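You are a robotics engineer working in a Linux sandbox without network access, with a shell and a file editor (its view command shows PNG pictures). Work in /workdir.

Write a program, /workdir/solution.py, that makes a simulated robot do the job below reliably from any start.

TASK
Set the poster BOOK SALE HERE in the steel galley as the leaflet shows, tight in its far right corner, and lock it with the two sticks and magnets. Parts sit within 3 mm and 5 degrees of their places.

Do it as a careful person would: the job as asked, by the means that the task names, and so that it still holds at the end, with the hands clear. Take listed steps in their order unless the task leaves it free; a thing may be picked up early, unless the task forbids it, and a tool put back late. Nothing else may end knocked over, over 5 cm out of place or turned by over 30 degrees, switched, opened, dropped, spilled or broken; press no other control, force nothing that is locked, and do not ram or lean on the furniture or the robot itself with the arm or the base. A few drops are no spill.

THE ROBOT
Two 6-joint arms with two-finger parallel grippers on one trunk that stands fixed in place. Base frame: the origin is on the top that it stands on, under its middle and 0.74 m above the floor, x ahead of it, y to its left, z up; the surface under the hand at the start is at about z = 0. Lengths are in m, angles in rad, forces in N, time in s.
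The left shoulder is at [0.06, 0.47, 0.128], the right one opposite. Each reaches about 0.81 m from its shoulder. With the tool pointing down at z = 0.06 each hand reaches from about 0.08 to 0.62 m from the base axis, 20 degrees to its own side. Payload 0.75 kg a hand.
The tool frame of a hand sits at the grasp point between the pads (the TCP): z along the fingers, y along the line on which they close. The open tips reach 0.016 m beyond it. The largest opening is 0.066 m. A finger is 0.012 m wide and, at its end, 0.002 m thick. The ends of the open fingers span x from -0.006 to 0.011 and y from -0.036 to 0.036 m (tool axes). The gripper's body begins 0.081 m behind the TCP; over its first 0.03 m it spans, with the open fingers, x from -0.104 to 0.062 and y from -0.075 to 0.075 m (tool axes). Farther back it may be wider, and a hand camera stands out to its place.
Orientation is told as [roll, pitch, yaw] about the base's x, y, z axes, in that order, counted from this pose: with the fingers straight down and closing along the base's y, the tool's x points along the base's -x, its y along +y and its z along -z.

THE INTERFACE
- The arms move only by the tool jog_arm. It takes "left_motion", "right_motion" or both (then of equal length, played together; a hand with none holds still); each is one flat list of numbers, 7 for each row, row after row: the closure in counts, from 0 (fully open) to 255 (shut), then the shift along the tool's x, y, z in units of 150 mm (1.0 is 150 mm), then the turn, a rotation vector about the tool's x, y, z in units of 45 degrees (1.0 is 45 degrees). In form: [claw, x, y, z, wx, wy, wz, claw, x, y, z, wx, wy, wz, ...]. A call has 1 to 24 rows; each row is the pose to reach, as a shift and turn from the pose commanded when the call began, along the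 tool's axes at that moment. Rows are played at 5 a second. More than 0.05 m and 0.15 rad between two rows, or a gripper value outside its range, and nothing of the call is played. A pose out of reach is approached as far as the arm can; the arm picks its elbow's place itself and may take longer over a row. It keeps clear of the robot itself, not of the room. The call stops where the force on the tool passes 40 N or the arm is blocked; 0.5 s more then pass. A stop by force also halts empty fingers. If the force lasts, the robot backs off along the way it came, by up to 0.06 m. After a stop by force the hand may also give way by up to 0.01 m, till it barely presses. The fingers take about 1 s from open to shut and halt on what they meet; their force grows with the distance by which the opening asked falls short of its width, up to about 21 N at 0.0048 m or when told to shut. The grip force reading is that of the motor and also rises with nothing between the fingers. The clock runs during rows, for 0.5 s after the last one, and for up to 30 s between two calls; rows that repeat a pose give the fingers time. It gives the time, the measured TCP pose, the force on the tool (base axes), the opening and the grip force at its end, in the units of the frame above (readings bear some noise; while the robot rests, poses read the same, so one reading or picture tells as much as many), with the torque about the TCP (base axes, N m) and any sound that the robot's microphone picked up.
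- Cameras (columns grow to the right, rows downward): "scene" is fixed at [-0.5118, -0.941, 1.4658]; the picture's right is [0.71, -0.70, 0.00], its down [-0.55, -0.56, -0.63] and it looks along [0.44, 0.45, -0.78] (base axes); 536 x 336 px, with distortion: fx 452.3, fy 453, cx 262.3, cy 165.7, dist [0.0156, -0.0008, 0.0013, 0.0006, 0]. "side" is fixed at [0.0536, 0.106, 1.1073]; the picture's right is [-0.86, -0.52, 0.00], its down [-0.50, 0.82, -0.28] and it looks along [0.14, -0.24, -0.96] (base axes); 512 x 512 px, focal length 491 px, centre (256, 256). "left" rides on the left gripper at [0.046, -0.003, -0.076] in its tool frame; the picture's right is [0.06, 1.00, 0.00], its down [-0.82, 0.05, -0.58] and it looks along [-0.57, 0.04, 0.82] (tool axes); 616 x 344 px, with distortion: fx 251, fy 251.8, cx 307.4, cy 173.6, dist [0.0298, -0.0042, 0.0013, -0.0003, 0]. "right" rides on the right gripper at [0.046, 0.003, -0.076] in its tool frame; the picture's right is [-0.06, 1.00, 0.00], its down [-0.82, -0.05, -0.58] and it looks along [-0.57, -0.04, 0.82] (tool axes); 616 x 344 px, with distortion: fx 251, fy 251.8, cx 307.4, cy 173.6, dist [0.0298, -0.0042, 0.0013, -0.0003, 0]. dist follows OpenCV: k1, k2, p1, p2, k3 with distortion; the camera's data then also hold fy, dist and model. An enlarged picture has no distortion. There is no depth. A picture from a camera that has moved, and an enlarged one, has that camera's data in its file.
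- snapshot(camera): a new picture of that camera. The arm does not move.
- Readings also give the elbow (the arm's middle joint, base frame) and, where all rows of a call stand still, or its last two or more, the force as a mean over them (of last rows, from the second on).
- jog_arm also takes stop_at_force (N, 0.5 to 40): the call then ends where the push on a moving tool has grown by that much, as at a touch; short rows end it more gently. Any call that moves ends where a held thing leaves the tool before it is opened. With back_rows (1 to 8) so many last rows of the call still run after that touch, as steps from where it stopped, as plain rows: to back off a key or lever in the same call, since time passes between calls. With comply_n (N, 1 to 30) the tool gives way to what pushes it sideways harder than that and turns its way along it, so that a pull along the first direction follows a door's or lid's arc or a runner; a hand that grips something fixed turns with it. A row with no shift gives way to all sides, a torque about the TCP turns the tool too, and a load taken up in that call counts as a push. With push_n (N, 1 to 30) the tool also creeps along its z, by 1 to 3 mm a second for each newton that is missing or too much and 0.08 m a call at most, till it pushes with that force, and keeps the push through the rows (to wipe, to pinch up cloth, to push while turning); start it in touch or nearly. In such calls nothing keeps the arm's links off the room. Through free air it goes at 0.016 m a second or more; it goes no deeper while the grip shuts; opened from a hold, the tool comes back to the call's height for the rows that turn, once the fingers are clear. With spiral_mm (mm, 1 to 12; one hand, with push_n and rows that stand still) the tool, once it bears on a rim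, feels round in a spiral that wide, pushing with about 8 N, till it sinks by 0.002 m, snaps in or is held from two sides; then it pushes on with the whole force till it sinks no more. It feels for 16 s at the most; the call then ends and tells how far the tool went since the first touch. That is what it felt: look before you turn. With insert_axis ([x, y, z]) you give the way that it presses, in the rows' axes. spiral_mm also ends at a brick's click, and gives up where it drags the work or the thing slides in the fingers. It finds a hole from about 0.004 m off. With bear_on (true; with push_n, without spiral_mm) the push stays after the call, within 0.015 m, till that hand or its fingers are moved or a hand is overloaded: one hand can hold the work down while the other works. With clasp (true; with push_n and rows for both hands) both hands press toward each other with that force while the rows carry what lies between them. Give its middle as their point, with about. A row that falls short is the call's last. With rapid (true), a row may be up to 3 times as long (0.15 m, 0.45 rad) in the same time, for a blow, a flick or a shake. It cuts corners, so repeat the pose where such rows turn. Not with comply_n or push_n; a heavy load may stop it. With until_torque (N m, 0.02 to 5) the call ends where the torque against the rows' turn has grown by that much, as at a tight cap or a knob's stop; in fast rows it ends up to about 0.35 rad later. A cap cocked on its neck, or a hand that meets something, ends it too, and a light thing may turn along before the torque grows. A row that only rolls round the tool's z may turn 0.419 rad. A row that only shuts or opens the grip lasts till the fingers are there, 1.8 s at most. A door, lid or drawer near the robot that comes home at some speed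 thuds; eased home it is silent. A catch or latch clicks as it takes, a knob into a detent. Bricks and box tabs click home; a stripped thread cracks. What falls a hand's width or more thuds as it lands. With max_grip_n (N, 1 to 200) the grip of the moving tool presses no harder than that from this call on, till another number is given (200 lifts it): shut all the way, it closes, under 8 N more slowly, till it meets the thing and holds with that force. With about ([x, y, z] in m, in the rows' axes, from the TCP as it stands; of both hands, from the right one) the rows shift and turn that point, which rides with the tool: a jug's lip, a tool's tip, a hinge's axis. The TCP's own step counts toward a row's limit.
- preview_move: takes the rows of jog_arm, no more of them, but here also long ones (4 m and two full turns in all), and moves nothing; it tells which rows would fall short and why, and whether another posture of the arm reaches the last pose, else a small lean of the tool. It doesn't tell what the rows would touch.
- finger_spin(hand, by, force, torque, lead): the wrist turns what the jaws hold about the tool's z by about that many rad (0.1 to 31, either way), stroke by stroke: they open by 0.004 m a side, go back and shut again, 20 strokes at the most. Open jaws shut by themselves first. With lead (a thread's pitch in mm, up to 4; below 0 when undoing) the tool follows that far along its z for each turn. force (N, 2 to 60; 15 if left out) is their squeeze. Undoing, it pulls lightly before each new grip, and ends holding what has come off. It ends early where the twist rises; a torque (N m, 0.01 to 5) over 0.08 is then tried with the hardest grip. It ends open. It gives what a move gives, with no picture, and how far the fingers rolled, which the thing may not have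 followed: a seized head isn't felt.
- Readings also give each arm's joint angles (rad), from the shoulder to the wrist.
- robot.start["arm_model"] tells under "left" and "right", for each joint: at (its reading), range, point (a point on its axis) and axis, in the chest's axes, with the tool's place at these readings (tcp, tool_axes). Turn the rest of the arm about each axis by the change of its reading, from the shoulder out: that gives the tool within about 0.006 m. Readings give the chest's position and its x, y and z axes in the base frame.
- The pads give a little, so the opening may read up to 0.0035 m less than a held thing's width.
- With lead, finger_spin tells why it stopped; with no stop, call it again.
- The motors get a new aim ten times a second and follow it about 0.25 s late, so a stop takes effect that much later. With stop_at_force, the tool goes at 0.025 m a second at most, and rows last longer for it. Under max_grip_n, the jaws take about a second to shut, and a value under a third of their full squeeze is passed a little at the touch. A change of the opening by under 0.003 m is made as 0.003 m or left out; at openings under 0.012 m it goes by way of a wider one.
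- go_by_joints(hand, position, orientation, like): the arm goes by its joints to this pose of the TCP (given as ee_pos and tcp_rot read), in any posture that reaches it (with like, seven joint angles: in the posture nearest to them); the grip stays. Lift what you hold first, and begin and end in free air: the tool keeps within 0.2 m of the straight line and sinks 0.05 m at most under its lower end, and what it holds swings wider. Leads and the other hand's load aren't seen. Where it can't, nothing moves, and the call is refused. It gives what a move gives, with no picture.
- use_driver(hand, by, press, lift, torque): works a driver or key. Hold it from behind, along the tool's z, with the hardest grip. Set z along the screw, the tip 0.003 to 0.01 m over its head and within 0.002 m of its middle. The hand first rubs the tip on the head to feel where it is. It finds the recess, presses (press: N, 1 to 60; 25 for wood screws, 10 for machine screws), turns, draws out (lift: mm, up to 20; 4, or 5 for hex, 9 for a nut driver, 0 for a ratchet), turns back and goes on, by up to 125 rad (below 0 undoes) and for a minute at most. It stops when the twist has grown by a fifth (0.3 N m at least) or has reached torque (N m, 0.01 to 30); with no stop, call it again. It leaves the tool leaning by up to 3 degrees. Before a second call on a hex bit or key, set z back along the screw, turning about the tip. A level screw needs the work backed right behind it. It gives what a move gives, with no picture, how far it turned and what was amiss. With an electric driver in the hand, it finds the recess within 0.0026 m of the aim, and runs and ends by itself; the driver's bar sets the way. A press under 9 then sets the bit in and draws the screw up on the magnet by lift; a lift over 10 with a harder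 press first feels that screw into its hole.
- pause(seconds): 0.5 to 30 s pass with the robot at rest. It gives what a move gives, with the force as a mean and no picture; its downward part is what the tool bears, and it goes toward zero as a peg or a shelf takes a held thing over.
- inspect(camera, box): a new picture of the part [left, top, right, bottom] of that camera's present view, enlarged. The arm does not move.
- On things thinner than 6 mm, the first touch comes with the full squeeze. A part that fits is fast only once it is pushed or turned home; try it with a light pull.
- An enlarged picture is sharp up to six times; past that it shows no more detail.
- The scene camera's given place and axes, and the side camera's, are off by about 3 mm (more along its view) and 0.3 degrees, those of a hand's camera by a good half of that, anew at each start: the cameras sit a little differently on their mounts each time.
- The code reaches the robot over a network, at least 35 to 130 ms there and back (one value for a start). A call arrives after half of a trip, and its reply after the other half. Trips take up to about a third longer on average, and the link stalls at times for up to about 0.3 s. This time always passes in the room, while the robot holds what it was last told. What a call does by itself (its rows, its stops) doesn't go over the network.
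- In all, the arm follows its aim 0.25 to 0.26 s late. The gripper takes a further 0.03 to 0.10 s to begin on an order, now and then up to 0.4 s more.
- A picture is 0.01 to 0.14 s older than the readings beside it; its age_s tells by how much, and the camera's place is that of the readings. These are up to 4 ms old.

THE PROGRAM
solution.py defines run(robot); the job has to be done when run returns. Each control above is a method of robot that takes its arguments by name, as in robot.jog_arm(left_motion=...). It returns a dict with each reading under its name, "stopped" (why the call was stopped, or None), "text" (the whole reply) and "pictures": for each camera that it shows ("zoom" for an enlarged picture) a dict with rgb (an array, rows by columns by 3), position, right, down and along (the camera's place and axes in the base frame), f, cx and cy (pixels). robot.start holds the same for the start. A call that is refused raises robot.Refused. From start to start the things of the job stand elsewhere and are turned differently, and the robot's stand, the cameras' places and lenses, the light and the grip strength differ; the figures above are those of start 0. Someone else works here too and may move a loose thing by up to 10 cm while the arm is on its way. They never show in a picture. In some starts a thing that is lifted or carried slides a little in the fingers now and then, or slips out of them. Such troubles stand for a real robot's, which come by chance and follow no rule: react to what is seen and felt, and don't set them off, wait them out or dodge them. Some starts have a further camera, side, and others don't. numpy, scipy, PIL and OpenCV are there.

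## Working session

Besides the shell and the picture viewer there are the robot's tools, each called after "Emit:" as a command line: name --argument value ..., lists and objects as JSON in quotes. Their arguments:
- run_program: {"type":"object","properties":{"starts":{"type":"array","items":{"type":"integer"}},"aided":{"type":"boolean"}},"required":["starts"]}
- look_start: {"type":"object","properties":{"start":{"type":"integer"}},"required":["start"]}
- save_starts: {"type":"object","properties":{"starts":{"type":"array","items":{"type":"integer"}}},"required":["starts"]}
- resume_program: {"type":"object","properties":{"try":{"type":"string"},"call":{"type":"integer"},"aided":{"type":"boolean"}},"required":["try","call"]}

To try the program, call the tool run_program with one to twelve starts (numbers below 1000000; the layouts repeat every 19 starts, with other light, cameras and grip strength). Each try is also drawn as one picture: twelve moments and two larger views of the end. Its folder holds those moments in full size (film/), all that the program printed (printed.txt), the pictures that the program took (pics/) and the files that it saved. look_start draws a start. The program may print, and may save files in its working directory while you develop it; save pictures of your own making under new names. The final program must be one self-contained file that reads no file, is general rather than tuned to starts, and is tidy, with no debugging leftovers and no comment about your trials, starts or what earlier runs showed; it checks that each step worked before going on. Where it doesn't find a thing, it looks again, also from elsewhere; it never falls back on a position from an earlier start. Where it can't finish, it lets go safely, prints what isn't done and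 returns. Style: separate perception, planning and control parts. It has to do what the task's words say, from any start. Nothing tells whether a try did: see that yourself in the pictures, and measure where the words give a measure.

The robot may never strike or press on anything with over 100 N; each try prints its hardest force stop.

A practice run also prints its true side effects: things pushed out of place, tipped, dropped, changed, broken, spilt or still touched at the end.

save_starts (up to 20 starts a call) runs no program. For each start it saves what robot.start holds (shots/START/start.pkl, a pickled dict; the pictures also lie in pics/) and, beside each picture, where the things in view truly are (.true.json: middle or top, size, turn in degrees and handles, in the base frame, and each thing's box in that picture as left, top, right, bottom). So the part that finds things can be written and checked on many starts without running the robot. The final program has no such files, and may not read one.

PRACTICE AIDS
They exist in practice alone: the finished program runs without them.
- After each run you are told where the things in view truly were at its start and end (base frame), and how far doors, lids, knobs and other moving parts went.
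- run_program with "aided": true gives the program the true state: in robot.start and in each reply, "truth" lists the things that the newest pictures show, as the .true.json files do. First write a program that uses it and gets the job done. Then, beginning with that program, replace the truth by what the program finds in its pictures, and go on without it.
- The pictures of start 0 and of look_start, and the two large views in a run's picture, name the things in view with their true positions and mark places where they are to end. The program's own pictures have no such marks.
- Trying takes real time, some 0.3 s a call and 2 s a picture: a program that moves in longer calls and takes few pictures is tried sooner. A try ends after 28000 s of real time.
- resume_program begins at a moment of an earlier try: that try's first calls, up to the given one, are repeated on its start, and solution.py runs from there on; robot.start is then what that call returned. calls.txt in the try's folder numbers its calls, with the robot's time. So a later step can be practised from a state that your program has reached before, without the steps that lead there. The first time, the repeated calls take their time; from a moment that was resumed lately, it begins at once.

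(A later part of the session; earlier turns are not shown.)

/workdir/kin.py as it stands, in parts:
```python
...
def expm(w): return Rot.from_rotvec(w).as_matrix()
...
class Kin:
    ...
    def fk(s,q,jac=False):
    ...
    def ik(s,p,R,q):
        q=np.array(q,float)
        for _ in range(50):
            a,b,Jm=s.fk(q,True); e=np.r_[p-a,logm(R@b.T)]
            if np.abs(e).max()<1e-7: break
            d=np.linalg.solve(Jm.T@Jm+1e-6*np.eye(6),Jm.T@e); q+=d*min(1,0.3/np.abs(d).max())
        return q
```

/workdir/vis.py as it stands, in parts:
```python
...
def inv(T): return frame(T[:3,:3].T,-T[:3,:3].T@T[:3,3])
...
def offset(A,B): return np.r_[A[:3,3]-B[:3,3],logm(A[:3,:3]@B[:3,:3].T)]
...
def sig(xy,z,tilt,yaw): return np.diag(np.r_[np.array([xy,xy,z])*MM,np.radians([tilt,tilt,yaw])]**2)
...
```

```bash
cd /workdir && cat > dev8.py <<'E'
from vis import *
from kin import rotm,Kin,J
import pickle
np.set_printoptions(linewidth=200,suppress=True,precision=2)
res=pickle.load(open('tmp/cams.pkl','rb'))
def rowsfor(e):
    h=e['h'];k=Kin(e['m']); q=np.array(e['r'][h+'_joint angles'])[J]; p,R,Jm=k.fk(q,True)
    c=e['T0'][:3,3]; Jc=Jm.copy(); Jc[:3]+=np.cross(Jm[3:].T,c-p).T
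    M=np.zeros((6,6)); M[:3,:3]=R; M[3:,3:]=R
    qc=k.ik(*e['cmd'],q)
    return q,p,R,Jm,Jc,M,qc
for s in range(6):
  for h in('right','left'):
    E=[e for e in res if e['s']==s and e['h']==h and e['score']>0.6]
    H=np.diag(1/np.r_[np.radians([1,1,1,2,2,3]),[1.5e-3]*3,np.radians([.2]*3)]**2); g=np.zeros(12); L=[]
    for e in E:
        q,p,R,Jm,Jc,M,qc=rowsfor(e); A=np.c_[Jc,M]; d=offset(e['T'],e['T0']); W=np.linalg.inv(e['cov']+sig(.7,.7,.15,.15))
        H+=A.T@W@A; g+=A.T@W@d; L.append((A,d,W,e,q,qc,Jc))
    x=np.linalg.solve(H,g); print(s,h,np.degrees(x[:6]),x[6:9]*1e3,np.degrees(x[9:]))
    for A,d,W,e,q,qc,Jc in L:
        r=d-A@x; look=e['T'][:3,2]*(-e['T'][2,3]/e['T'][2,2])
        print('    ',r[:3]*1e3,np.degrees(r[3:]),f'{r@W@r:.0f}','ground',(r[:3]+np.cross(r[3:],look))*1e3,'q',q)
E
python dev8.py | head -90
```

```text
0 right [ 0.13  0.72 -0.68 -1.81  1.49 -0.39] [-4.09  0.3   0.65] [ 0.08  0.42 -0.01]
     [ 0.7  -0.11 -2.48] [ 0.23 -0.02  0.04] 10 ground [ 0.79  1.21 -2.52] q [ 0.45 -0.67  2.18  0.    1.65  0.45]
     [4.96 0.39 3.36] [0.39 1.08 0.19] 14 ground [-0.55  3.02 -0.3 ] q [0.34 0.   1.61 0.   1.54 0.34]
     [ 0.44 -1.53 -0.98] [-0.27 -0.14  0.04] 10 ground [ 1.16 -2.75 -0.36] q [ 1.11 -0.    1.62  0.    1.54  1.1 ]
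     [2.21 0.1  5.49] [-0.14 -0.78  0.15] 6 ground [ 5.13 -0.69  4.18] q [ 1.01  0.35  1.42 -0.16  1.35 -1.92]
     [1.13 2.01 2.02] [-0.53  0.36 -0.13] 13 ground [-0.08 -0.27  0.61] q [ 0.94  0.38  1.34 -0.    1.45  0.24]
     [-1.23 -0.49  0.41] [ 0.23 -0.23  0.17] 2 ground [-0.18  0.53  0.39] q [ 0.62 -0.11  2.1   0.01  1.19  1.32]
0 left [-1.74 -0.22 -0.18  3.22  1.15  2.67] [ 0.86  0.51 -0.51] [ 0.1   0.16 -0.02]
     [1.   0.28 0.42] [0.07 0.1  0.05] 2 ground [0.45 0.83 0.14] q [ 1.11 -0.    1.61 -0.    1.54  1.11]
     [-1.22  0.33 -0.18] [-0.26 -0.09 -0.12] 2 ground [-0.74 -1.25 -0.  ] q [ 0.87  0.37  1.19 -0.    1.6   0.87]
     [ 0.47 -1.01  0.71] [ 0.37 -0.01 -0.08] 2 ground [0.45 0.54 0.48] q [ 1.01  0.35  1.43 -0.17  1.35 -1.92]
     [-0.3   0.61  0.09] [-0.09  0.15 -0.07] 2 ground [-0.98  0.14 -0.08] q [ 0.94  0.38  1.35 -0.    1.44  0.24]
     [ 0.17 -0.26 -0.18] [ 0.    0.11 -0.06] 1 ground [-0.19 -0.24 -0.14] q [0.85 0.28 1.53 0.21 1.21 2.19]
     [ 7.16  1.85 -0.39] [-0.08  0.54 -0.32] 5 ground [ 3.71  0.07 -2.56] q [ 0.09 -0.35  1.71 -0.    1.81  0.09]
1 right [-0.4  -0.22  0.07  1.7  -0.63  1.44] [-0.97 -1.55 -0.67] [0.1  0.14 0.03]
     [-0.43 -0.21  0.67] [-0.09 -0.01 -0.03] 1 ground [-0.36 -0.82  0.74] q [ 0.46 -0.67  2.18 -0.    1.65  0.46]
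     [ 1.9  -2.21  0.08] [0.13 0.44 0.04] 4 ground [-0.32 -1.43 -1.45] q [0.34 0.   1.62 0.   1.53 0.34]
     [0.3  1.39 1.19] [ 0.05  0.16 -0.04] 3 ground [-0.55  1.51  0.63] q [ 1.1  -0.01  1.63 -0.    1.54  1.1 ]
     [ 0.56 -0.27 -0.26] [ 0.14  0.14 -0.02] 1 ground [-0.11  0.33 -0.73] q [0.87 0.36 1.2  0.   1.6  0.87]
     [-0.43 -0.61 -0.37] [0.17 0.19 0.03] 2 ground [-1.16 -0.01  0.08] q [ 1.01  0.35  1.43 -0.16  1.34 -1.92]
     [-2.16  1.26 -0.11] [ 0.04 -0.25 -0.1 ] 4 ground [-1.05  1.22  0.47] q [ 0.94  0.38  1.34 -0.    1.45  0.23]
     [ 0.54 -0.31 -0.34] [0.01 0.03 0.01] 1 ground [ 0.44 -0.28 -0.35] q [0.85 0.28 1.54 0.22 1.21 2.18]
     [ 0.44 -0.71  0.54] [0.21 0.2  0.07] 1 ground [-0.14  0.1  -0.09] q [ 0.62 -0.12  2.1   0.    1.19  1.31]
     [ 0.1  -0.94  0.37] [-0.27  0.13 -0.05] 5 ground [-0.77 -2.91 -0.13] q [ 0.08 -0.34  1.7  -0.    1.82  0.08]
1 left [ 0.35  0.62 -0.47 -1.94  0.53  1.15] [-2.06 -2.03  0.91] [-0.05  0.15  0.03]
     [ 1.21 -1.02 -2.19] [ 0.04  0.1  -0.08] 9 ground [ 0.72 -1.11 -2.53] q [ 0.47 -0.67  2.18  0.    1.65  0.46]
     [ 1.72 -0.03  0.09] [-0.38  0.38 -0.03] 4 ground [-0.22 -2.09 -1.39] q [0.34 0.01 1.6  0.   1.54 0.34]
     [1.22 3.01 0.2 ] [-0.28  0.04 -0.02] 6 ground [ 1.03  1.56 -0.05] q [ 1.1  -0.01  1.62  0.    1.53  1.1 ]
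     [ 0.8  -0.48  0.79] [0.08 0.01 0.05] 2 ground [0.73 0.07 0.8 ] q [0.87 0.36 1.19 0.   1.61 0.87]
     [ 0.83 -0.57  0.42] [ 0.12 -0.12  0.02] 3 ground [ 1.27 -0.18  0.2 ] q [ 0.94  0.4   1.42  0.    1.35 -0.64]
     [1.02 0.56 0.71] [-0.18 -0.04  0.1 ] 2 ground [ 1.17 -0.26  0.7 ] q [ 1.01  0.35  1.42 -0.17  1.35 -1.92]
     [-0.3  -0.72  0.02] [ 0.16 -0.03  0.02] 1 ground [-0.23 -0.15  0.28] q [0.85 0.29 1.53 0.21 1.21 2.18]
     [-0.22 -0.    0.02] [0.06 0.17 0.01] 1 ground [-0.77  0.21 -0.14] q [ 0.63 -0.11  2.1   0.    1.19  1.33]
     [-0.91 -3.02  1.01] [ 0.04 -0.02  0.05] 6 ground [-0.8  -2.55  1.13] q [ 0.09 -0.35  1.71 -0.    1.81  0.08]
2 right [ 0.44 -0.15  0.23 -0.06 -1.03  4.19] [ 1.9  -0.91 -2.59] [-0.14  0.14  0.03]
     [-0.63  1.13  1.96] [-0.16  0.07 -0.03] 4 ground [-1.03  0.2   1.77] q [ 0.46 -0.67  2.18  0.    1.65  0.46]
     [ 3.42 -1.49  1.37] [ 0.09  0.78 -0.06] 5 ground [-0.61 -1.22 -1.38] q [0.34 0.01 1.61 0.   1.54 0.34]
     [-0.57  1.88  0.61] [-0.07  0.03 -0.17] 4 ground [-0.78  0.91  0.54] q [ 1.1  -0.01  1.62  0.    1.54  1.1 ]
     [ 3.26 -1.19  2.13] [ 0.3   0.73 -0.14] 3 ground [-0.29 -0.21 -0.35] q [0.86 0.36 1.19 0.   1.61 0.86]
     [-0.56 -0.05  0.58] [-0.01  0.02  0.12] 1 ground [-0.59  0.43  0.5 ] q [ 1.06  0.46  1.32 -0.32  1.22  1.15]
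     [-1.73 -0.45 -0.27] [ 0.09 -0.32 -0.07] 3 ground [-0.48  0.02 -0.77] q [ 1.01  0.35  1.43 -0.16  1.34 -1.92]
     [-2.46 -0.17 -2.64] [ 0.03 -0.83  0.13] 22 ground [ 0.51  0.24 -0.71] q [ 0.94  0.38  1.34 -0.    1.45  0.24]
     [ 0.87 -0.85  0.17] [ 0.19  0.03 -0.11] 2 ground [ 0.59 -0.13 -0.11] q [0.85 0.28 1.54 0.21 1.21 2.19]
     [ 0.52 -0.63  0.93] [0.08 0.25 0.01] 1 ground [-0.28 -0.34  0.42] q [ 0.62 -0.11  2.1   0.    1.19  1.32]
     [ 6.84 -4.55  1.02] [0.43 0.94 0.47] 12 ground [ 0.97  0.19 -3.17] q [ 0.08 -0.34  1.72 -0.    1.8   0.08]
2 left [-2.03  0.27 -0.48  2.86  2.1  -0.74] [-3.25 -2.93  0.06] [-0.18 -0.02  0.05]
     [ 4.48  0.53 -1.61] [-0.    0.3   0.02] 31 ground [ 2.92  0.58 -2.54] q [ 0.46 -0.67  2.18  0.    1.64  0.46]
     [ 0.69  1.85 -0.36] [0.16 0.05 0.  ] 7 ground [ 0.41  2.66 -0.47] q [ 1.11 -0.01  1.62  0.    1.53  1.11]
     [-0.39 -1.21  0.85] [ 0.11  0.13 -0.02] 4 ground [-1.   -0.73  0.51] q [0.87 0.36 1.19 0.   1.6  0.87]
     [0.92 1.04 0.86] [-0.04  0.12 -0.14] 4 ground [0.25 0.94 0.94] q [ 0.93  0.41  1.43  0.    1.34 -0.64]
     [-1.18 -3.06  3.22] [ 0.92 -0.58  0.03] 6 ground [0.98 0.27 1.76] q [ 1.01  0.35  1.43 -0.17  1.35 -1.92]
     [-0.39  0.11  1.07] [0.16 0.14 0.02] 3 ground [-0.89  0.75  0.59] q [0.94 0.38 1.34 0.   1.45 0.23]
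     [ 0.06 -1.7  -0.02] [ 0.27  0.37 -0.07] 5 ground [-1.25 -0.68  0.48] q [0.85 0.29 1.53 0.22 1.21 2.18]
     [ 0.6  -0.51 -0.45] [-0.12 -0.09 -0.23] 5 ground [ 1.29 -1.2  -0.52] q [ 0.62 -0.12  2.1   0.    1.19  1.33]
     [ 3.77 -4.02  0.04] [0.23 0.29 0.15] 11 ground [ 1.87 -1.94 -1.06] q [ 0.09 -0.35  1.71  0.    1.81  0.09]
3 right [-1.39 -0.06  0.09  2.16  1.18 -1.09] [-0.71  1.39 -0.53] [ 0.08 -0.1  -0.03]
     [ 2.78 -2.23  0.3 ] [ 0.08  0.16 -0.  ] 11 ground [ 1.95 -1.83 -0.23] q [ 0.46 -0.66  2.18 -0.    1.64  0.45]
     [-0.47 -1.69 -0.14] [-0.02 -0.03  0.02] 4 ground [-0.31 -1.72 -0.04] q [1.1  0.   1.62 0.   1.53 1.1 ]
     [-2.55 -2.04  3.04] [ 0.7  -0.21  0.18] 6 ground [-1.53  1.85  3.53] q [0.87 0.37 1.19 0.   1.61 0.87]
     [-1.93 -0.73 -0.3 ] [0.14 0.01 0.08] 7 ground [-2.29 -0.29  0.31] q [ 0.86  0.41  1.43  0.26  1.06 -0.81]
     [ 0.68 -1.27 -0.25] [0.07 0.2  0.14] 3 ground [-0.25 -1.05 -0.08] q [ 0.94  0.41  1.42  0.    1.35 -0.63]
     [ 0.36 -0.17 -0.04] [ 0.07 -0.02  0.11] 1 ground [ 0.41 -0.14 -0.06] q [ 1.01  0.35  1.43 -0.17  1.34 -1.92]
     [ 0.03  0.68 -0.36] [-0.03  0.21  0.12] 3 ground [-0.6   0.54 -0.28] q [0.85 0.28 1.53 0.22 1.21 2.18]
     [ 1.43 -0.37 -0.34] [ 0.24  0.01 -0.  ] 5 ground [ 1.41  0.43 -0.73] q [ 0.62 -0.11  2.1   0.01  1.19  1.32]
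     [ 5.68 -1.92  1.64] [ 0.2   0.61 -0.04] 9 ground [ 1.67 -0.8  -0.83] q [ 0.09 -0.35  1.71  0.    1.81  0.09]
3 left [-1.36  0.46 -0.53  2.66  1.65  1.11] [-1.62 -0.29 -0.57] [-0.19 -0.22 -0.  ]
     [ 1.    1.8  -2.19] [-0.32 -0.1  -0.05] 4 ground [ 1.55 -0.03 -1.92] q [ 0.47 -0.66  2.18  0.    1.64  0.46]
     [ 1.67 -0.64  1.53] [-0.18  0.23 -0.08] 4 ground [ 0.49 -1.82  0.75] q [0.35 0.   1.61 0.   1.54 0.35]
     [0.71 3.08 1.22] [ 0.03  0.2  -0.17] 8 ground [-0.28  2.68  0.59] q [ 1.1  -0.01  1.62  0.    1.53  1.1 ]
     [-2.7  -2.57 -2.28] [ 0.62 -0.63  0.  ] 22 ground [ 0.27  0.33 -0.16] q [0.86 0.36 1.2  0.   1.6  0.86]
     [-0.45 -0.41  2.7 ] [-0.01  0.38  0.32] 3 ground [-1.77  0.8   1.22] q [ 1.06  0.46  1.32 -0.32  1.21  1.15]
     [ 1.03 -0.43  2.26] [ 0.24 -0.24 -0.26] 6 ground [1.79 0.96 1.68] q [ 1.01  0.35  1.42 -0.16  1.35 -1.92]
     [-0.34  0.26  1.2 ] [-0.15  0.1  -0.04] 3 ground [-0.65 -0.29  1.  ] q [0.85 0.29 1.53 0.22 1.21 2.18]
     [0.   1.47 0.66] [-0.54 -0.04  0.01] 1 ground [ 0.13 -0.32 -0.15] q [ 0.62 -0.11  2.1   0.    1.18  1.32]
     [ 1.22  0.15 -0.52] [-0.38 -0.08 -0.07] 6 ground [ 1.76 -2.56 -0.24] q [ 0.09 -0.35  1.71 -0.    1.8   0.09]
4 right [-0.71 -0.42  0.86  2.31 -1.38  4.74] [-1.1  -1.63 -0.74] [-0.08 -0.1   0.05]
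     [-0.84  0.91  2.16] [-0.34 -0.06 -0.1 ] 6 ground [-0.57 -1.17  2.51] q [ 0.45 -0.67  2.18  0.    1.64  0.45]
     [-1.49  0.43 -0.26] [ 0.02 -0.08 -0.04] 3 ground [-1.09  0.39  0.  ] q [ 1.1  -0.    1.62  0.    1.53  1.1 ]
     [-0.08 -2.11  0.35] [ 0.47  0.18 -0.01] 4 ground [-0.96  0.08 -0.37] q [0.87 0.36 1.18 0.   1.61 0.86]
     [-1.42 -2.42 -0.76] [ 0.3  -0.11 -0.03] 7 ground [-1.   -1.26 -0.75] q [ 1.01  0.35  1.43 -0.16  1.35 -1.92]
     [-0.17 -0.77  0.15] [ 0.23 -0.08  0.04] 1 ground [ 0.2   0.08 -0.18] q [0.85 0.28 1.53 0.22 1.21 2.18]
     [ 1.57 -1.58  0.18] [ 0.35  0.3  -0.02] 3 ground [ 0.57 -0.44 -0.79] q [ 0.62 -0.11  2.1   0.    1.19  1.32]
     [ 4.64 -2.77  2.94] [0.09 0.63 0.15] 9 ground [ 0.65 -1.59  0.24] q [ 0.08 -0.35  1.71  0.    1.8   0.09]
4 left [ 0.8   0.77 -0.77 -3.    0.79 -0.31] [ 1.07 -1.59  2.63] [0.04 0.07 0.02]
     [ 0.34 -5.92 -1.39] [ 0.98  0.08 -0.01] 8 ground [-0.04 -0.95 -1.12] q [ 0.46 -0.67  2.18  0.    1.65  0.46]
     [2.48 1.74 0.57] [-0.18  0.33 -0.03] 5 ground [ 0.83  0.71 -0.73] q [ 1.1  -0.01  1.62  0.    1.54  1.1 ]
     [ 0.78 -0.47  0.74] [0.06 0.05 0.02] 1 ground [ 0.52 -0.11  0.58] q [0.87 0.37 1.17 0.   1.62 0.87]
     [0.8  0.61 2.96] [-0.12  0.34 -0.15] 3 ground [-0.2  -0.43  1.39] q [ 1.06  0.47  1.32 -0.32  1.21  1.15]
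     [ 1.56 -1.43  0.33] [0.15 0.15 0.07] 5 ground [ 1.   -0.99  0.56] q [ 1.01  0.35  1.42 -0.16  1.35 -1.92]
     [-0.3  -0.86  0.14] [ 0.19 -0.03  0.03] 2 ground [-0.26 -0.18  0.45] q [0.85 0.28 1.54 0.22 1.21 2.19]
```

```bash
cd /workdir && python -c "import mujoco" ; cat > dev9.py <<'E'
from kin import *
import pickle
np.set_printoptions(linewidth=220,suppress=True,precision=1)
log,m,zs=pickle.load(open('runs/007_start10/log.pkl','rb'))
k=Kin(m['right']); print(np.round(k.pt*1e3),k.ax,k.at*1e3,k.tcp*1e3,k.range*100)
K={h:Kin(m[h]) for h in m}; last={}
for l in log:
    h=l['hand']
    if l['kind']=='snap' or h!='right': continue
    q=np.array(l['r'][h+'_joint angles'])[J]; qc=K[h].ik(l['p'],l['R'],q)
    if h in last: print(f"{l['r']['t']:.1f}",np.round(q,2)*100,(q-last[h])*1e3,(q-qc)*1e3,l['r'][h+'_ft_force'])
    last[h]=q
E
python dev9.py
```

```text
[[  60. -470.   80.]
 [  60. -470.  128.]
 [ 155. -346.  391.]
 [ 277. -189.  409.]
 [ 338. -110.  418.]
 [ 337. -111.  313.]] [[ 0.   0.   1. ]
 [-0.8  0.6  0. ]
 [-0.8  0.6  0. ]
 [ 0.6  0.8  0.1]
 [-0.8  0.6 -0. ]
 [-0.  -0.  -1. ]] [ 914.2  338.9 1141.8   -0.3 1672.4  911.4] [ 336.3 -111.7  218.4] [[-305.4  305.4]
 [-181.5  122.2]
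 [   3.5  310.7]
 [-305.4  305.4]
 [-183.3  219.9]
 [-305.4  305.4]]
7.1 [102.  18. 214. -30. -73.  21.] [  911.   685.   330.  -295. -2571.   105.] [-3.7  3.  -3.4 -2.5 10.   0.5] [1.2, 2.6, 5.8]
9.3 [102.  18. 215. -29. -74. 178.] [   4.    1.    4.    6.   -8. 1564.] [ 0.7  3.7  0.6  4.9  3.4 -7.3] [1.0, 0.4, 4.3]
12.9 [ 62. -19. 174.  -0. 162.  62.] [ -407.  -370.  -402.   289.  2358. -1157.] [ 1.8 26.5 13.8 -2.4 -4.5  4.5] [0.4, 0.0, -6.5]
15.9 [127.  16. 190.  -5. 128. -27.] [ 649.  342.  154.  -49. -341. -892.] [-3.3 -0.6  4.1  3.3 19.9  8.3] [-2.7, -10.9, -0.3]
17.4 [127.  16. 190.  -5. 128. -28.] [ 2.  0. -2.  0. -1. -7.] [-1.3 -0.6  2.1  3.3 18.9  1.3] [-2.0, -10.8, -0.5]
19.3 [127.  16. 190.  -5. 127. -28.] [ 0.  2. -2.  0. -4.  0.] [-1.3  1.4  0.1  3.3 14.9  1.3] [-0.5, -6.5, 1.9]
21.1 [127.  16. 190.  -5. 127. -27.] [ 3.  0.  0. -3. -2.  5.] [ 1.7  1.4  0.1  0.3 12.9  6.3] [-0.5, -4.0, 1.8]
22.8 [127.  16. 189.  -5. 127. -27.] [ 0.  0. -1.  2.  0.  0.] [ 1.7  1.4 -0.9  2.3 12.9  6.3] [-3.4, -7.8, 0.1]
24.7 [127.  16. 189.  -5. 127. -28.] [ 0.  0.  0.  0. -3. -5.] [ 1.7  1.4 -0.9  2.3  9.9  1.3] [-1.3, -6.6, -0.4]
26.5 [127.  16. 189.  -5. 127. -28.] [ 0.  2.  0. -2.  0.  0.] [ 1.7  3.4 -0.9  0.3  9.9  1.3] [-1.7, -6.5, -0.2]
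28.3 [127.  16. 189.  -5. 127. -28.] [ 0.  0. -2.  3.  0.  0.] [ 1.7  3.4 -2.9  3.3  9.9  1.3] [-1.3, -2.2, 2.5]
31.6 [ 30. -34. 204.  -0. 147.  29.] [-970. -494.  148.   48.  202.  569.] [18.2 19.7 13.4 -3.2  0.5  7. ] [0.9, 1.3, -8.2]
52.0 [ 50. -66. 248.   0. 134.   0.] [ 195. -321.  435.    5. -127. -285.] [-3.2 21.8 -6.6  2.   5.5  5.6] [8.1, 3.0, 3.9]
53.0 [ 51. -64. 252.  -3. 132.  -3.] [ 14.  15.  40. -28. -26. -36.] [-9.2 -3.2 -6.6  4.   9.5 -0.4] [0.0, -2.3, 6.5]
54.6 [ 48. -70. 246.   3. 136.   2.] [-31. -61. -59.  56.  45.  54.] [-0.2 15.8 14.4  0.  -5.5 -6.4] [0.8, 0.9, -7.2]
55.4 [ 48. -70. 246.   3. 136.   3.] [ 0. -1.  0.  0.  0.  3.] [-0.2 14.8 14.4  0.  -5.5 -3.4] [2.4, 0.7, -6.9]
56.8 [ 51. -65. 252.  -3. 131.  -3.] [ 31.  57.  64. -56. -49. -57.] [-9.2 -8.2 -1.6  4.   5.5 -0.4] [-1.3, -0.8, 5.5]
58.0 [ 51. -64. 252.   2. 136.   1.] [ 0.  2.  2. 50. 51. 43.] [ -9.2  -6.2   0.4  -6.   -3.5 -17.4] [-2.6, 0.0, 1.4]
59.9 [ 48. -71. 246.  -2. 132.  -4.] [-35. -63. -65. -48. -46. -49.] [-4.2 10.8 15.4  6.  10.5 -6.4] [1.1, 1.6, -5.1]
61.3 [ 49. -31. 224.   0. 123.  -1.] [  18.  396. -219.   24.  -90.   30.] [ -6.1 -10.8  18.5   0.    5.9  -6.4] [-7.6, -4.5, -3.0]
62.4 [ 52. -26. 219.   3. 125.  -3.] [ 23.  49. -48.  28.  26. -19.] [-3.1 -1.8 10.5 -2.   1.9  4.6] [-7.4, -5.2, -4.1]
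63.6 [ 49. -32. 225.  -3. 120.   3.] [-30. -56.  63. -56. -54.  52.] [ 6.9 22.2 -6.5  2.   7.9 -3.4] [8.9, 6.4, 1.8]
64.9 [ 49. -26. 226.  -3. 125.   3.] [ 0. 53.  4. -2. 47.  7.] [ 6.9 -4.8 -2.5  0.  -5.1  3.6] [-0.2, 1.2, 3.5]
66.8 [ 52. -31. 219.   3. 120.  -3.] [ 30. -49. -65.  56. -45. -63.] [-3.1 26.2 12.5 -4.   9.9  0.6] [1.2, 0.4, -5.4]
67.6 [ 52. -32. 219.   3. 119.   3.] [  3.  -5.  -2.   2. -11.  56.] [-0.1 21.2 10.5 -2.  -1.1 -3.4] [5.7, 1.1, -2.2]
69.6 [ 48. -26. 226.  -3. 125.  -3.] [-38.  55.  70. -56.  56. -56.] [ 1.9 -3.8  0.5  2.  -5.1  0.6] [-0.2, 0.8, 3.2]
71.3 [ 49.   2. 188.  -0. 125.  -1.] [  12.  288. -379.   25.    0.   21.] [-6.1  1.8  3.6 -3.   5.2 -8.4] [-9.4, -5.7, -3.2]
72.7 [ 48.   2. 184.  -3. 122.  -2.] [ -9.  -7. -36. -25. -25. -15.] [ 4.9 34.8  7.6  2.  10.2  6.6] [0.3, 1.2, -6.5]
74.7 [ 51.   6. 192.   2. 127.   2.] [28. 42. 75. 52. 48. 45.] [-7.1 -3.2  2.6 -6.  -1.8 -8.4] [1.0, 0.1, 3.7]
76.6 [ 48.   2. 185.   3. 127.   3.] [-30. -42. -70.   6.   3.   9.] [ 2.9 34.8 12.6  0.   1.2  0.6] [0.4, 1.1, -7.2]
78.4 [ 52.   6. 192.  -3. 122.  -3.] [ 34.  48.  65. -58. -58. -60.] [-3.1  2.8 -2.4  2.   3.2  0.6] [1.1, 0.2, 4.0]
79.5 [ 48.   7. 192.  -3. 121.   2.] [-37.   1.   5.   2.  -3.  49.] [ -0.1   3.8   2.6   4.    0.2 -10.4] [3.1, 2.0, 4.7]
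81.3 [ 52.   1. 186.   3. 127.  -3.] [ 37. -57. -63.  56.  58. -49.] [-3.1 26.8 19.6  0.  -1.8  0.6] [3.1, 1.3, -4.1]
83.3 [100.  34. 145.   0. 136.  49.] [ 478.  335. -410.  -28.   94.  524.] [-5.   3.3 11.7  1.6 -1.3 -5.1] [-8.1, -13.1, -3.3]
84.3 [102.  39. 140.   2. 140.  52.] [ 23.  43. -46.  22.  31.  30.] [-2.   6.3  5.7 -6.4 -0.3 -5.1] [-7.2, -12.5, -2.4]
85.9 [ 98.  35. 147.  -3. 134.  47.] [-37. -41.  70. -50. -54. -53.] [ 1.  45.3 -4.3  3.6  5.7  1.9] [9.2, 13.7, 0.8]
87.5 [102.  38. 148.  -3. 140.  47.] [37. 33.  7. -4. 53. -2.] [-2.  -1.7  2.7 -0.4 -1.3 -0.1] [-0.7, -2.5, 1.8]
89.6 [ 98.  35. 140.   3. 135.  52.] [-34. -33. -77.  56. -49.  56.] [ 4.  45.3  5.7 -4.4  9.7 -4.1] [0.9, 1.6, -5.3]
91.6 [102.  39. 147.   3. 134.  47.] [ 32.  41.  69.   4.  -9. -56.] [-4.   6.3 -5.3 -0.4  0.7 -0.1] [0.9, 2.6, 3.4]
93.6 [ 98.  34. 141.  -2. 139.  52.] [-33. -43. -62. -54.  56.  56.] [ 3.  43.3 12.7  5.6 -3.3 -4.1] [0.3, 2.1, -6.1]
95.2 [104.  58. 108. -11. 132.  56.] [  54.  239. -328.  -86.  -74.   30.] [-3.4  7.  11.4  5.1  7.5 -3.8] [-9.0, -15.2, -2.5]
96.2 [103.  58. 111.  -9. 128.  58.] [-11.   0.  32.  19. -34.  30.] [ 5.6 47.   3.4 -5.9  3.5 -3.8] [12.0, 18.5, 1.0]
97.4 [106.  62. 104. -14. 134.  53.] [ 32.  40. -72. -50.  55. -53.] [-2.4  7.  11.4  4.1 -1.5  3.2] [-9.4, -17.2, -4.2]
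98.6 [106.  59. 109.  -9. 130.  53.] [  1. -31.  53.  52. -41.  -1.] [ -1.4  56.  -15.6  -3.9  17.5   2.2] [11.5, 18.6, 2.1]
100.1 [103.  62. 105. -14. 133.  59.] [-33.  24. -41. -56.  31.  57.] [  5.6  -0.   23.4   0.1 -11.5  -0.8] [-9.7, -16.8, -5.0]
101.6 [106.  62. 112. -14. 134.  53.] [ 30.   4.  65.   4.  10. -57.] [-4.4  4.   8.4  4.1 -1.5  2.2] [2.7, 5.1, 4.7]
103.8 [102.  58. 104.  -9. 129.  59.] [-35. -39. -73.  55. -54.  55.] [ 0.6 45.  15.4 -0.9  4.5 -2.8] [-0.1, 0.2, -6.3]
105.0 [108.  68.  98. -31. 108.  67.] [  63.  103.  -65. -228. -204.   86.] [-5.7  2.5 21.6  6.6  3.9 -8.4] [-8.0, -15.9, -1.8]
106.3 [107.  72.  94. -35. 109.  71.] [-16.  39. -35. -33.  12.  35.] [ -1.7   1.5  26.6   3.6 -14.1  -3.4] [-11.5, -19.5, -4.5]
108.1 [111.  70.  99. -29. 106.  65.] [ 40. -28.  47.  56. -35. -56.] [-1.7 53.5 -6.4 -0.4 10.9  0.6] [10.3, 21.5, 1.5]
109.7 [107.  69.  92. -28. 106.  70.] [-38.  -6. -71.   7.  -3.  49.] [  0.3  47.5   2.6   6.6   7.9 -10.4] [-0.1, 0.3, -4.5]
112.3 [111.  74.  98. -35. 111.  65.] [ 38.  49.  57. -62.  58. -49.] [ -1.7  16.5 -20.4   4.6   5.9   0.6] [1.5, 1.0, 3.8]
114.1 [108.  69. 100. -30. 105.  65.] [-33. -49.  27.  51. -65.  -2.] [ 5.3 47.5  6.6 -4.4  0.9 -1.4] [11.2, 21.0, 1.1]
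115.3 [110.  73.  92. -34. 110.  70.] [ 28.  42. -79. -47.  56.  49.] [ -6.7   9.5   7.6   8.6  -3.1 -12.4] [-9.0, -20.2, -4.5]
118.3 [ 30. -33. 203.  -0. 146.  29.] [ -806. -1061.  1101.   340.   352.  -405.] [ 13.2  24.7  -0.6  -2.2 -13.5  10. ] [10.0, 3.7, 3.0]
```

```bash
cd /workdir && cat > dev9b.py <<'E'
from kin import *
import pickle
np.set_printoptions(linewidth=220,suppress=True,precision=1)
d=pickle.load(open('runs/004_start1/log.pkl','rb'))
print(type(d),len(d))
log,m=d[:2] if isinstance(d,tuple) else (d,pickle.load(open('shots/1/start.pkl','rb'))['arm_model'])
K={h:Kin(m[h]) for h in m}; last={}
for l in log[:75]:
    h=l['hand']
    if l['kind']=='snap': continue
    q=np.array(l['r'][h+'_joint angles'])[J]; qc=K[h].ik(l['p'],l['R'],q)
    if h in last: print(h[0],f"{l['r']['t']:.1f}",(qc-last[h][1])*1e3,(q-last[h][0])*1e3,(q-qc)*1e3,(l['r'][h+'_ee_pos']-l['p'])*1e3)
    last[h]=q,qc
print(log[5]['r'])
E
python dev9b.py
```

```text
<class 'tuple'> 2
r 3.8 [   0.    26.8   89.7    0.  -116.4   -0.1] [  -2.   26.   87.   -1. -114.   -2.] [ 1.6  4.1 -1.7  1.5  7.4  0.3] [-1.6  0.1 -1.2]
r 5.4 [ 0. -0.  0.  0. -0. -0.] [ 0.  2.  0.  0. -2.  0.] [ 1.6  6.1 -1.7  1.5  5.4  0.3] [-1.5 -0.1 -2.4]
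r 7.0 [ 0. -0.  0. -0. -0.  0.] [ 0.  0.  2.  0. -1.  0.] [1.6 6.1 0.3 1.5 4.4 0.3] [-1.6 -0.3 -2.9]
r 8.6 [ 0. -0.  0. -0. -0.  0.] [0. 0. 1. 0. 0. 0.] [1.6 6.1 1.3 1.5 4.4 0.3] [-1.4 -0.5 -3.2]
r 9.4 [ -4.6   7.1 -12.3  -0.    5.2  -4.6] [-2.  5. -1.  0.  0. -3.] [ 4.2  4.  12.6  1.5 -0.8  1.9] [-4.1 -1.4 -5.7]
r 10.2 [ -4.5   7.2 -12.5  -0.    5.3  -4.5] [-7.  7. -9.  0.  3. -6.] [ 1.7  3.8 16.1  1.5 -3.1  0.4] [-3.7 -1.8 -6.7]
r 10.9 [ -4.5   7.3 -12.7  -0.    5.4  -4.5] [ -5.   9. -12.   0.   5.  -5.] [ 1.2  5.4 16.8  1.5 -3.5 -0.1] [-3.7 -1.9 -6.9]
r 11.7 [ -4.5   7.4 -12.9  -0.    5.5  -4.5] [-2.  5. -9.  0.  2. -3.] [ 3.7  3.  20.8  1.5 -7.   1.4] [-4.4 -2.2 -7.5]
r 12.5 [ 4.5 -7.4 12.9  0.  -5.5  4.5] [-2.  2. -2.  0.  2.  0.] [-2.8 12.4  5.8  1.5  0.5 -3.1] [-0.6 -2.3 -7.8]
r 13.5 [ 4.5 -7.3 12.7  0.  -5.4  4.5] [ 4.  0.  9.  0. -5.  3.] [-3.3 19.8  2.1  1.5  0.9 -4.6] [  0.2  -2.1 -10.3]
r 14.3 [ 4.5 -7.2 12.5  0.  -5.3  4.5] [ 3.  0. 10.  0. -4.  4.] [-4.8 27.  -0.4  1.5  2.2 -5.1] [  0.1  -2.7 -13.2]
r 15.1 [ 4.6 -7.1 12.3  0.  -5.2  4.6] [ 6.  0. 13.  0. -3.  5.] [-3.4 34.1  0.3  1.5  4.4 -4.7] [ -0.7  -2.8 -16.5]
r 15.9 [ 4.6 -7.  12.1  0.  -5.1  4.6] [ 3. -2. 12.  0. -7.  3.] [-5.  39.1  0.3  1.5  2.5 -6.3] [ -0.4  -3.2 -20.1]
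r 16.7 [ 4.6 -6.9 11.9  0.  -5.   4.6] [ 5. -2.  9.  0. -4.  4.] [-4.7 44.  -2.6  1.5  3.5 -6.9] [ -0.2  -3.4 -21.7]
r 17.4 [ 4.7 -6.8 11.7  0.  -4.9  4.7] [ 6. -7. 14.  0. -7.  7.] [-3.3 43.8 -0.3  1.5  1.4 -4.6] [ -0.8  -3.2 -21.6]
r 18.2 [ 4.7 -6.7 11.5  0.  -4.8  4.7] [ 3. -5.  8.  0. -2.  3.] [-5.1 45.5 -3.8  1.5  4.2 -6.3] [  0.2  -3.3 -21.2]
r 19.0 [ -4.7   6.7 -11.5  -0.    4.8  -4.7] [ 0.  0.  2.  0. -1.  0.] [-0.3 38.8  9.7  1.5 -1.6 -1.6] [ -3.1  -3.3 -21.6]
r 19.8 [ -4.7   6.8 -11.7  -0.    4.9  -4.7] [-2.  0. -5.  0.  3. -3.] [ 2.3 32.  16.4  1.5 -3.5  0.1] [ -4.6  -3.5 -20.3]
r 20.6 [ -4.6   6.9 -11.9  -0.    5.   -4.6] [ -3.   0. -11.   0.   4.  -4.] [ 4.  25.1 17.3  1.5 -4.5  0.7] [ -4.9  -2.6 -16.9]
r 21.4 [ -4.6   7.  -12.1  -0.    5.1  -4.6] [ -7.   0. -19.   0.   7.  -5.] [ 1.6 18.1 10.3  1.5 -2.6  0.3] [ -3.1  -1.4 -11.6]
r 22.2 [  3.8   8.7 -15.    0.    6.3   3.8] [  0.   0. -17.   0.   7.   0.] [-2.2  9.4  8.3  1.5 -1.9 -3.4] [-1.2 -2.4 -7.3]
r 23.0 [  3.7   8.8 -15.2   0.    6.5   3.7] [  3.   7. -11.   0.   5.   2.] [-2.9  7.6 12.5  1.5 -3.4 -5.2] [-1.2 -3.1 -7.2]
r 23.8 [  3.7   8.9 -15.5   0.    6.6   3.7] [  4.   9. -12.   0.   5.   3.] [-2.6  7.7 16.   1.5 -4.9 -5.8] [-1.  -3.7 -8. ]
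r 24.6 [  3.7   9.  -15.8   0.    6.7   3.7] [  3.  10. -21.   0.   9.   6.] [-3.2  8.7 10.8  1.5 -2.7 -3.5] [-0.9 -2.9 -7.2]
r 25.4 [-3.7 -9.  15.8 -0.  -6.7 -3.7] [ 0.  0.  2.  0. -2.  0.] [ 0.4 17.7 -3.   1.5  2.1  0.2] [-0.8  0.3 -8. ]
r 26.1 [-3.7 -8.9 15.5 -0.  -6.6 -3.7] [-1.  0. 10.  0. -3. -2.] [ 3.1 26.6 -8.5  1.5  5.6  1.8] [ -1.5   1.1 -10.8]
r 26.9 [-3.7 -8.8 15.2 -0.  -6.5 -3.7] [-6.  0. 16.  0. -7. -5.] [ 0.8 35.4 -7.7  1.5  5.1  0.6] [ -1.7  -0.2 -15.6]
r 27.8 [-3.8 -8.7 15.  -0.  -6.3 -3.8] [-3. -2. 12.  0. -4. -4.] [  1.6  42.1 -10.7   1.5   7.4   0.3] [ -1.7   0.1 -18.6]
r 28.6 [-3.8 -8.5 14.7 -0.  -6.2 -3.8] [-2. -3. 19.  0. -9. -3.] [ 3.4 47.6 -6.4  1.5  4.6  1.1] [ -3.   -0.7 -21.8]
r 29.3 [-3.8 -8.4 14.5 -0.  -6.1 -3.8] [-5. -9. 14.  0. -7. -4.] [ 2.2 47.  -6.9  1.5  3.7  0.9] [ -2.3  -0.6 -22.1]
r 30.1 [-3.9 -8.3 14.3 -0.  -5.9 -3.9] [ -4. -12.  16.   0.  -3.  -5.] [ 2.1 43.3 -5.1  1.5  6.6 -0.2] [ -2.6  -1.2 -20.5]
r 30.9 [-3.9 -8.2 14.  -0.  -5.8 -3.9] [-5. -5. 12.  0. -7. -4.] [ 1.  46.6 -7.2  1.5  5.4 -0.3] [ -2.   -1.  -21.2]
r 31.7 [  3.9   8.2 -14.    0.    5.8   3.9] [0. 0. 0. 0. 0. 0.] [-2.9 38.3  6.9  1.5 -0.4 -4.2] [ -2.   -4.  -21.1]
r 32.5 [  3.9   8.3 -14.3   0.    5.9   3.9] [ 4.  0. -7.  0.  2.  4.] [-2.8 30.  14.1  1.5 -4.3 -4.1] [ -1.9  -4.3 -18.7]
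r 33.3 [  3.8   8.4 -14.5   0.    6.1   3.8] [  3.   0. -12.   0.   5.   3.] [-3.6 21.6 16.6  1.5 -5.4 -4.9] [ -1.8  -4.3 -15.5]
r 34.1 [  3.8   8.5 -14.7   0.    6.2   3.8] [  5.   0. -17.   0.   7.   4.] [-2.4 13.1 14.3  1.5 -4.6 -4.7] [ -1.3  -3.4 -10.4]
r 34.9 [ 0.  -2.6 -5.8 -0.   8.4  0. ] [ 0.  0. -7.  0. 10.  0.] [-2.4 15.6 13.2  1.5 -3.  -4.7] [ -1.7  -3.3 -11.5]
r 35.7 [-0.  -2.5 -6.  -0.   8.5  0. ] [ 0.  0. -6.  0.  9.  2.] [-2.4 18.1 13.2  1.5 -2.4 -2.7] [ -2.1  -3.5 -13. ]
r 36.5 [ 0.  -2.4 -6.1 -0.   8.5  0. ] [ 0.  0. -8.  0.  9.  0.] [-2.4 20.5 11.3  1.5 -1.9 -2.7] [ -1.9  -2.8 -13.7]
r 37.2 [-0.  -2.3 -6.3 -0.   8.6  0. ] [ 0.  0. -4.  0.  7.  0.] [-2.4 22.8 13.5  1.5 -3.5 -2.7] [ -2.   -2.8 -15.4]
r 38.0 [ 0.   2.3  6.3  0.  -8.6 -0. ] [ 2.  0. -2.  0. -2.  0.] [-0.4 20.5  5.3  1.5  3.1 -2.7] [ -1.9  -2.3 -12.2]
r 38.8 [-0.   2.4  6.1  0.  -8.5 -0. ] [  0.   0.   2.   0. -10.   0.] [-0.4 18.1  1.2  1.5  1.6 -2.7] [-0.7 -1.2 -9.5]
r 39.6 [-0.   2.5  6.   0.  -8.5 -0. ] [ 0.  0.  7.  0. -7.  0.] [-0.4 15.6  2.2  1.5  3.  -2.7] [-1.2 -1.4 -8.6]
r 40.4 [-0.   2.6  5.8  0.  -8.4 -0. ] [ 0.  0.  4.  0. -7.  0.] [-0.4 13.1  0.3  1.5  4.4 -2.7] [-0.7 -1.1 -6.7]
r 41.2 [-0.   2.6  5.7  0.  -8.4 -0. ] [  0.   0.   8.   0. -11.   0.] [-0.4 10.4  2.6  1.5  1.8 -2.7] [-1.  -1.2 -6. ]
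r 42.0 [-0.   2.7  5.6  0.  -8.3 -0. ] [  0.   0.   7.   0. -10.   0.] [-0.4  7.7  4.1  1.5  0.1 -2.7] [-0.8 -1.5 -5.3]
r 42.8 [-0.   2.8  5.4  0.  -8.3 -0. ] [ 0.  1.  0.  0. -6.  0.] [-0.4  5.9 -1.4  1.5  2.3 -2.7] [-0.3 -0.7 -2.8]
r 43.6 [ 0.   2.9  5.3  0.  -8.2 -0. ] [ 0.  2.  4.  0. -7.  0.] [-0.4  5.  -2.7  1.5  3.5 -2.7] [-0.1 -0.4 -2.3]
r 44.4 [ 0.  -2.9 -5.3 -0.   8.2  0. ] [ 0.  0.  2.  0. -1.  0.] [-0.4  7.9  4.6  1.5 -5.7 -2.7] [-0.3 -0.5 -5.7]
r 45.3 [ 0.  -2.8 -5.4 -0.   8.3  0. ] [ 0.  2.  0.  0. 10.  0.] [-0.4 12.7 10.1  1.5 -3.9 -2.7] [-1.6 -2.1 -8.7]
r 46.1 [ 0.  -2.7 -5.6 -0.   8.3  0. ] [ 0.  0. -2.  0.  9.  0.] [-0.4 15.4 13.6  1.5 -3.2 -2.7] [ -2.4  -3.1 -11.4]
r 46.9 [ 0.  -2.6 -5.7 -0.   8.4  0. ] [ 0.  0. -2.  0.  5.  0.] [-0.4 18.1 17.3  1.5 -6.6 -2.7] [ -2.8  -3.4 -13.9]
{'stopped': None, 't': 8.6, 'left_ee_pos': [0.2536, 0.4492, 0.2958], 'left_tcp_rot': [0.004, 0.016, 0.0], 'left_ft_force': [6.0, -0.8, 2.1], 'left_mean force': [6.82, -0.75, 3.4], 'left_wrist_torque': [-0.12, -0.21, -0.01], 'left_finger_gap': 0.0659, 'left_grasp_force': 0.1, 'left_joint angles': [0.11, -0.503, 0.0, 1.819, -0.002, 1.843, 0.108], 'left_elbow': [-0.0319, 0.48, 0.4201], 'right_ee_pos': [0.3786, -0.0805, 0.0768], 'right_tcp_rot': [-0.007, 0.008, 0.0], 'right_ft_force': [0.3, 1.1, 3.2], 'right_mean force': [0.33, 1.12, 3.83], 'right_wrist_torque': [-0.14, 0.14, -0.04], 'right_finger_gap': 0.0659, 'right_grasp_force': 0.0, 'right_joint angles': [0.885, 0.578, 0.0, 1.23, 0.002, 1.346, 0.883], 'right_elbow': [0.1949, -0.3052, 0.3471], 'chest position': [-0.0001, -0.0001, 0.128], 'chest axes': [[1.0, 0.0, 0.0], [0.0, 1.0, 0.0], [0.0, 0.0, 1.0]]}
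```

```bash
cd /workdir && cat > dev10.py <<'E'
from kin import *
import pickle,glob
np.set_printoptions(linewidth=220,suppress=True,precision=2)
def load(f):
    d=pickle.load(open(f,'rb')); log,m=d[:2]
    K={h:Kin(m[h]) for h in m}; last={}; out=[]
    for l in log:
        h=l['hand']
        if l['kind']=='snap': continue
        r=l['r'];q=np.array(r[h+'_joint angles'])[J]; qc=K[h].ik(l['p'],l['R'],q)
        p,R,Jm=K[h].fk(q,True)
        if np.abs(q-qc).max()>0.07: last[h]=q,qc; continue
        # gravity features: moment arm of unit masses at elbow, wrist, tcp
        k=K[h]; Rr=np.eye(3);t=np.zeros(3);P=[];A=[]
        for i in range(6):
            A.append(Rr@k.ax[i]);P.append(Rr@k.pt[i]+t); rr=expm(k.ax[i]*(q[i]-k.at[i])); t=t+Rr@(k.pt[i]-rr@k.pt[i]); Rr=Rr@rr
        pts=[(2,P[2]),(3,P[3]),(4,P[4]),(6,p),(6,p+R[:,0]*0.1)]
        G=np.array([[np.cross(x-P[j],[0,0,-1])@A[j] if j<n else 0 for n,x in pts] for j in range(6)])
        if h in last: out.append(dict(h=h,q=q,e=q-qc,dq=q-last[h][0],dc=qc-last[h][1],tau=Jm.T@np.r_[r[h+'_ft_force'],r[h+'_wrist_torque']],G=G,kind=l['kind'],gap=r[h+'_finger_gap']))
        last[h]=q,qc
    return out
if __name__=='__main__':
  for f in ['runs/004_start1/log.pkl','runs/007_start10/log.pkl','runs/007_start14/log.pkl']:
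    D=load(f)
    for h in('right','left'):
        E=[d for d in D if d['h']==h and d['kind']=='jog']
        if len(E)<20: continue
        print(f,h,len(E))
        for j in range(6):
            A=np.array([[d['tau'][j],1,*d['G'][j,[0,2,3]]] for d in E]); y=np.array([d['e'][j] for d in E])
            x=np.linalg.solve(A.T@A+1e-4*np.eye(5),A.T@y); print('  ',j,'kp',round(1/x[0]),x[1:]*1e3,'res',np.std(y-A@x)*1e3,'sd',np.std(y)*1e3,'tau sd',A[:,0].std())
E
python dev10.py
```

```text
runs/004_start1/log.pkl right 49
   0 kp 266 [-0.66  0.    0.    0.  ] res 2.176147020643403 sd 2.4721836817569796 tau sd 0.3122472477925396
   1 kp -599 [  538.25  2259.19  1159.15 -3178.91] res 4.687682967477778 sd 14.02372920780633 tau sd 1.879320642874225
   2 kp 501 [  79.92    0.   -131.22 -127.97] res 3.2853895022625923 sd 8.487871993162589 tau sd 4.013203423132853
   3 kp -859824 [ 1.5  0.   0.  -0. ] res 0.005086333693208154 sd 0.005088501918509225 tau sd 0.1273636872882439
   4 kp -709 [  1.31   0.     0.   233.02] res 2.2384238432773653 sd 3.9502869098837934 tau sd 2.443309095913454
   5 kp 18 [-2.72  0.    0.    0.01] res 1.6343512603470625 sd 2.3477717847242814 tau sd 0.0294304774962313
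runs/007_start10/log.pkl right 52
   0 kp 267 [-0.23  0.    0.    0.  ] res 4.828396308954733 sd 5.167222044090456 tau sd 0.4919261534758857
   1 kp 1646 [-137.99 -503.91  428.06   94.36] res 15.412448133698962 sd 18.518117051471688 tau sd 1.5131753161136607
   2 kp 517 [-86.62   0.   330.46 -15.54] res 6.567307005469155 sd 9.410698685711585 tau sd 3.1373203384571178
   3 kp 175 [ 0.23  0.    0.06 63.85] res 3.0317300881448475 sd 3.594946426651358 tau sd 0.21081676340862263
   4 kp -3752 [  3.92   0.     0.   -51.49] res 7.3687679239563915 sd 7.571081989375841 tau sd 2.0698921834134985
   5 kp 19 [-0.77  0.    0.   -3.19] res 5.077880598432727 sd 5.452870762101738 tau sd 0.036847800062126526
runs/007_start10/log.pkl left 52
   0 kp 411 [-0.81  0.    0.    0.  ] res 6.225321968526709 sd 6.3610482166690785 tau sd 0.5372990103694975
   1 kp 1034 [ -76.12 -282.94  227.67   72.49] res 17.128119963723805 sd 18.627476785539724 tau sd 1.3990852643710507
   2 kp 442 [-49.71   0.   154.73  44.59] res 6.24403588432641 sd 10.70071135789876 tau sd 3.510863732828515
   3 kp 1476 [ -1.48   0.    -0.07 104.41] res 3.1938085850482825 sd 3.779232169252427 tau sd 0.21316059057876602
   4 kp -6108 [  0.53   0.     0.   -16.91] res 5.935974860924133 sd 5.975441569084269 tau sd 2.3731629790467332
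   5 kp 16 [-0.47  0.    0.    0.95] res 6.325938459060175 sd 6.805331109299694 tau sd 0.040088405444440665
runs/007_start14/log.pkl right 52
   0 kp 440 [0.46 0.   0.   0.  ] res 3.9199518261970443 sd 4.14848507445806 tau sd 0.5974632790534676
   1 kp 509 [-131.76 -493.25  411.71   88.79] res 16.037078221818618 sd 19.21858927871558 tau sd 1.6536600524419014
   2 kp 460 [ 13.83   0.   -34.9   12.53] res 5.29796486030225 sd 9.174139103754598 tau sd 3.4258230643604954
   3 kp 255 [ 0.49  0.    0.12 48.99] res 2.676464172837849 sd 3.0302776257270385 tau sd 0.2143398260177617
   4 kp -1430 [-0.68  0.    0.   58.82] res 5.147654020620427 sd 5.705247513569909 tau sd 2.2054714840244274
   5 kp 23 [ 0.21  0.    0.   -0.09] res 3.9864426551276595 sd 4.406733942987044 tau sd 0.04377248992529598
runs/007_start14/log.pkl left 52
   0 kp 531 [-0.46  0.    0.    0.  ] res 3.610480702826869 sd 3.7925512097293 tau sd 0.6161202133282466
   1 kp -9949 [ -94.8  -353.47  266.    105.53] res 14.574117233702564 sd 16.94001186968913 tau sd 1.4855563540209165
   2 kp 457 [ -7.74   0.    62.33 -13.62] res 4.743219166155913 sd 9.033402494883639 tau sd 3.547791720168688
   3 kp -703 [ 0.42  0.    0.05 86.1 ] res 3.304753436006868 sd 3.6709494765131243 tau sd 0.15971563739693925
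   4 kp 3947 [ 0.38  0.    0.   13.2 ] res 4.7667067126728915 sd 4.822086005391968 tau sd 2.2803010308616387
   5 kp 20 [-0.82  0.    0.    2.89] res 4.426687932135422 sd 4.950118527707261 tau sd 0.04528675970040867
```

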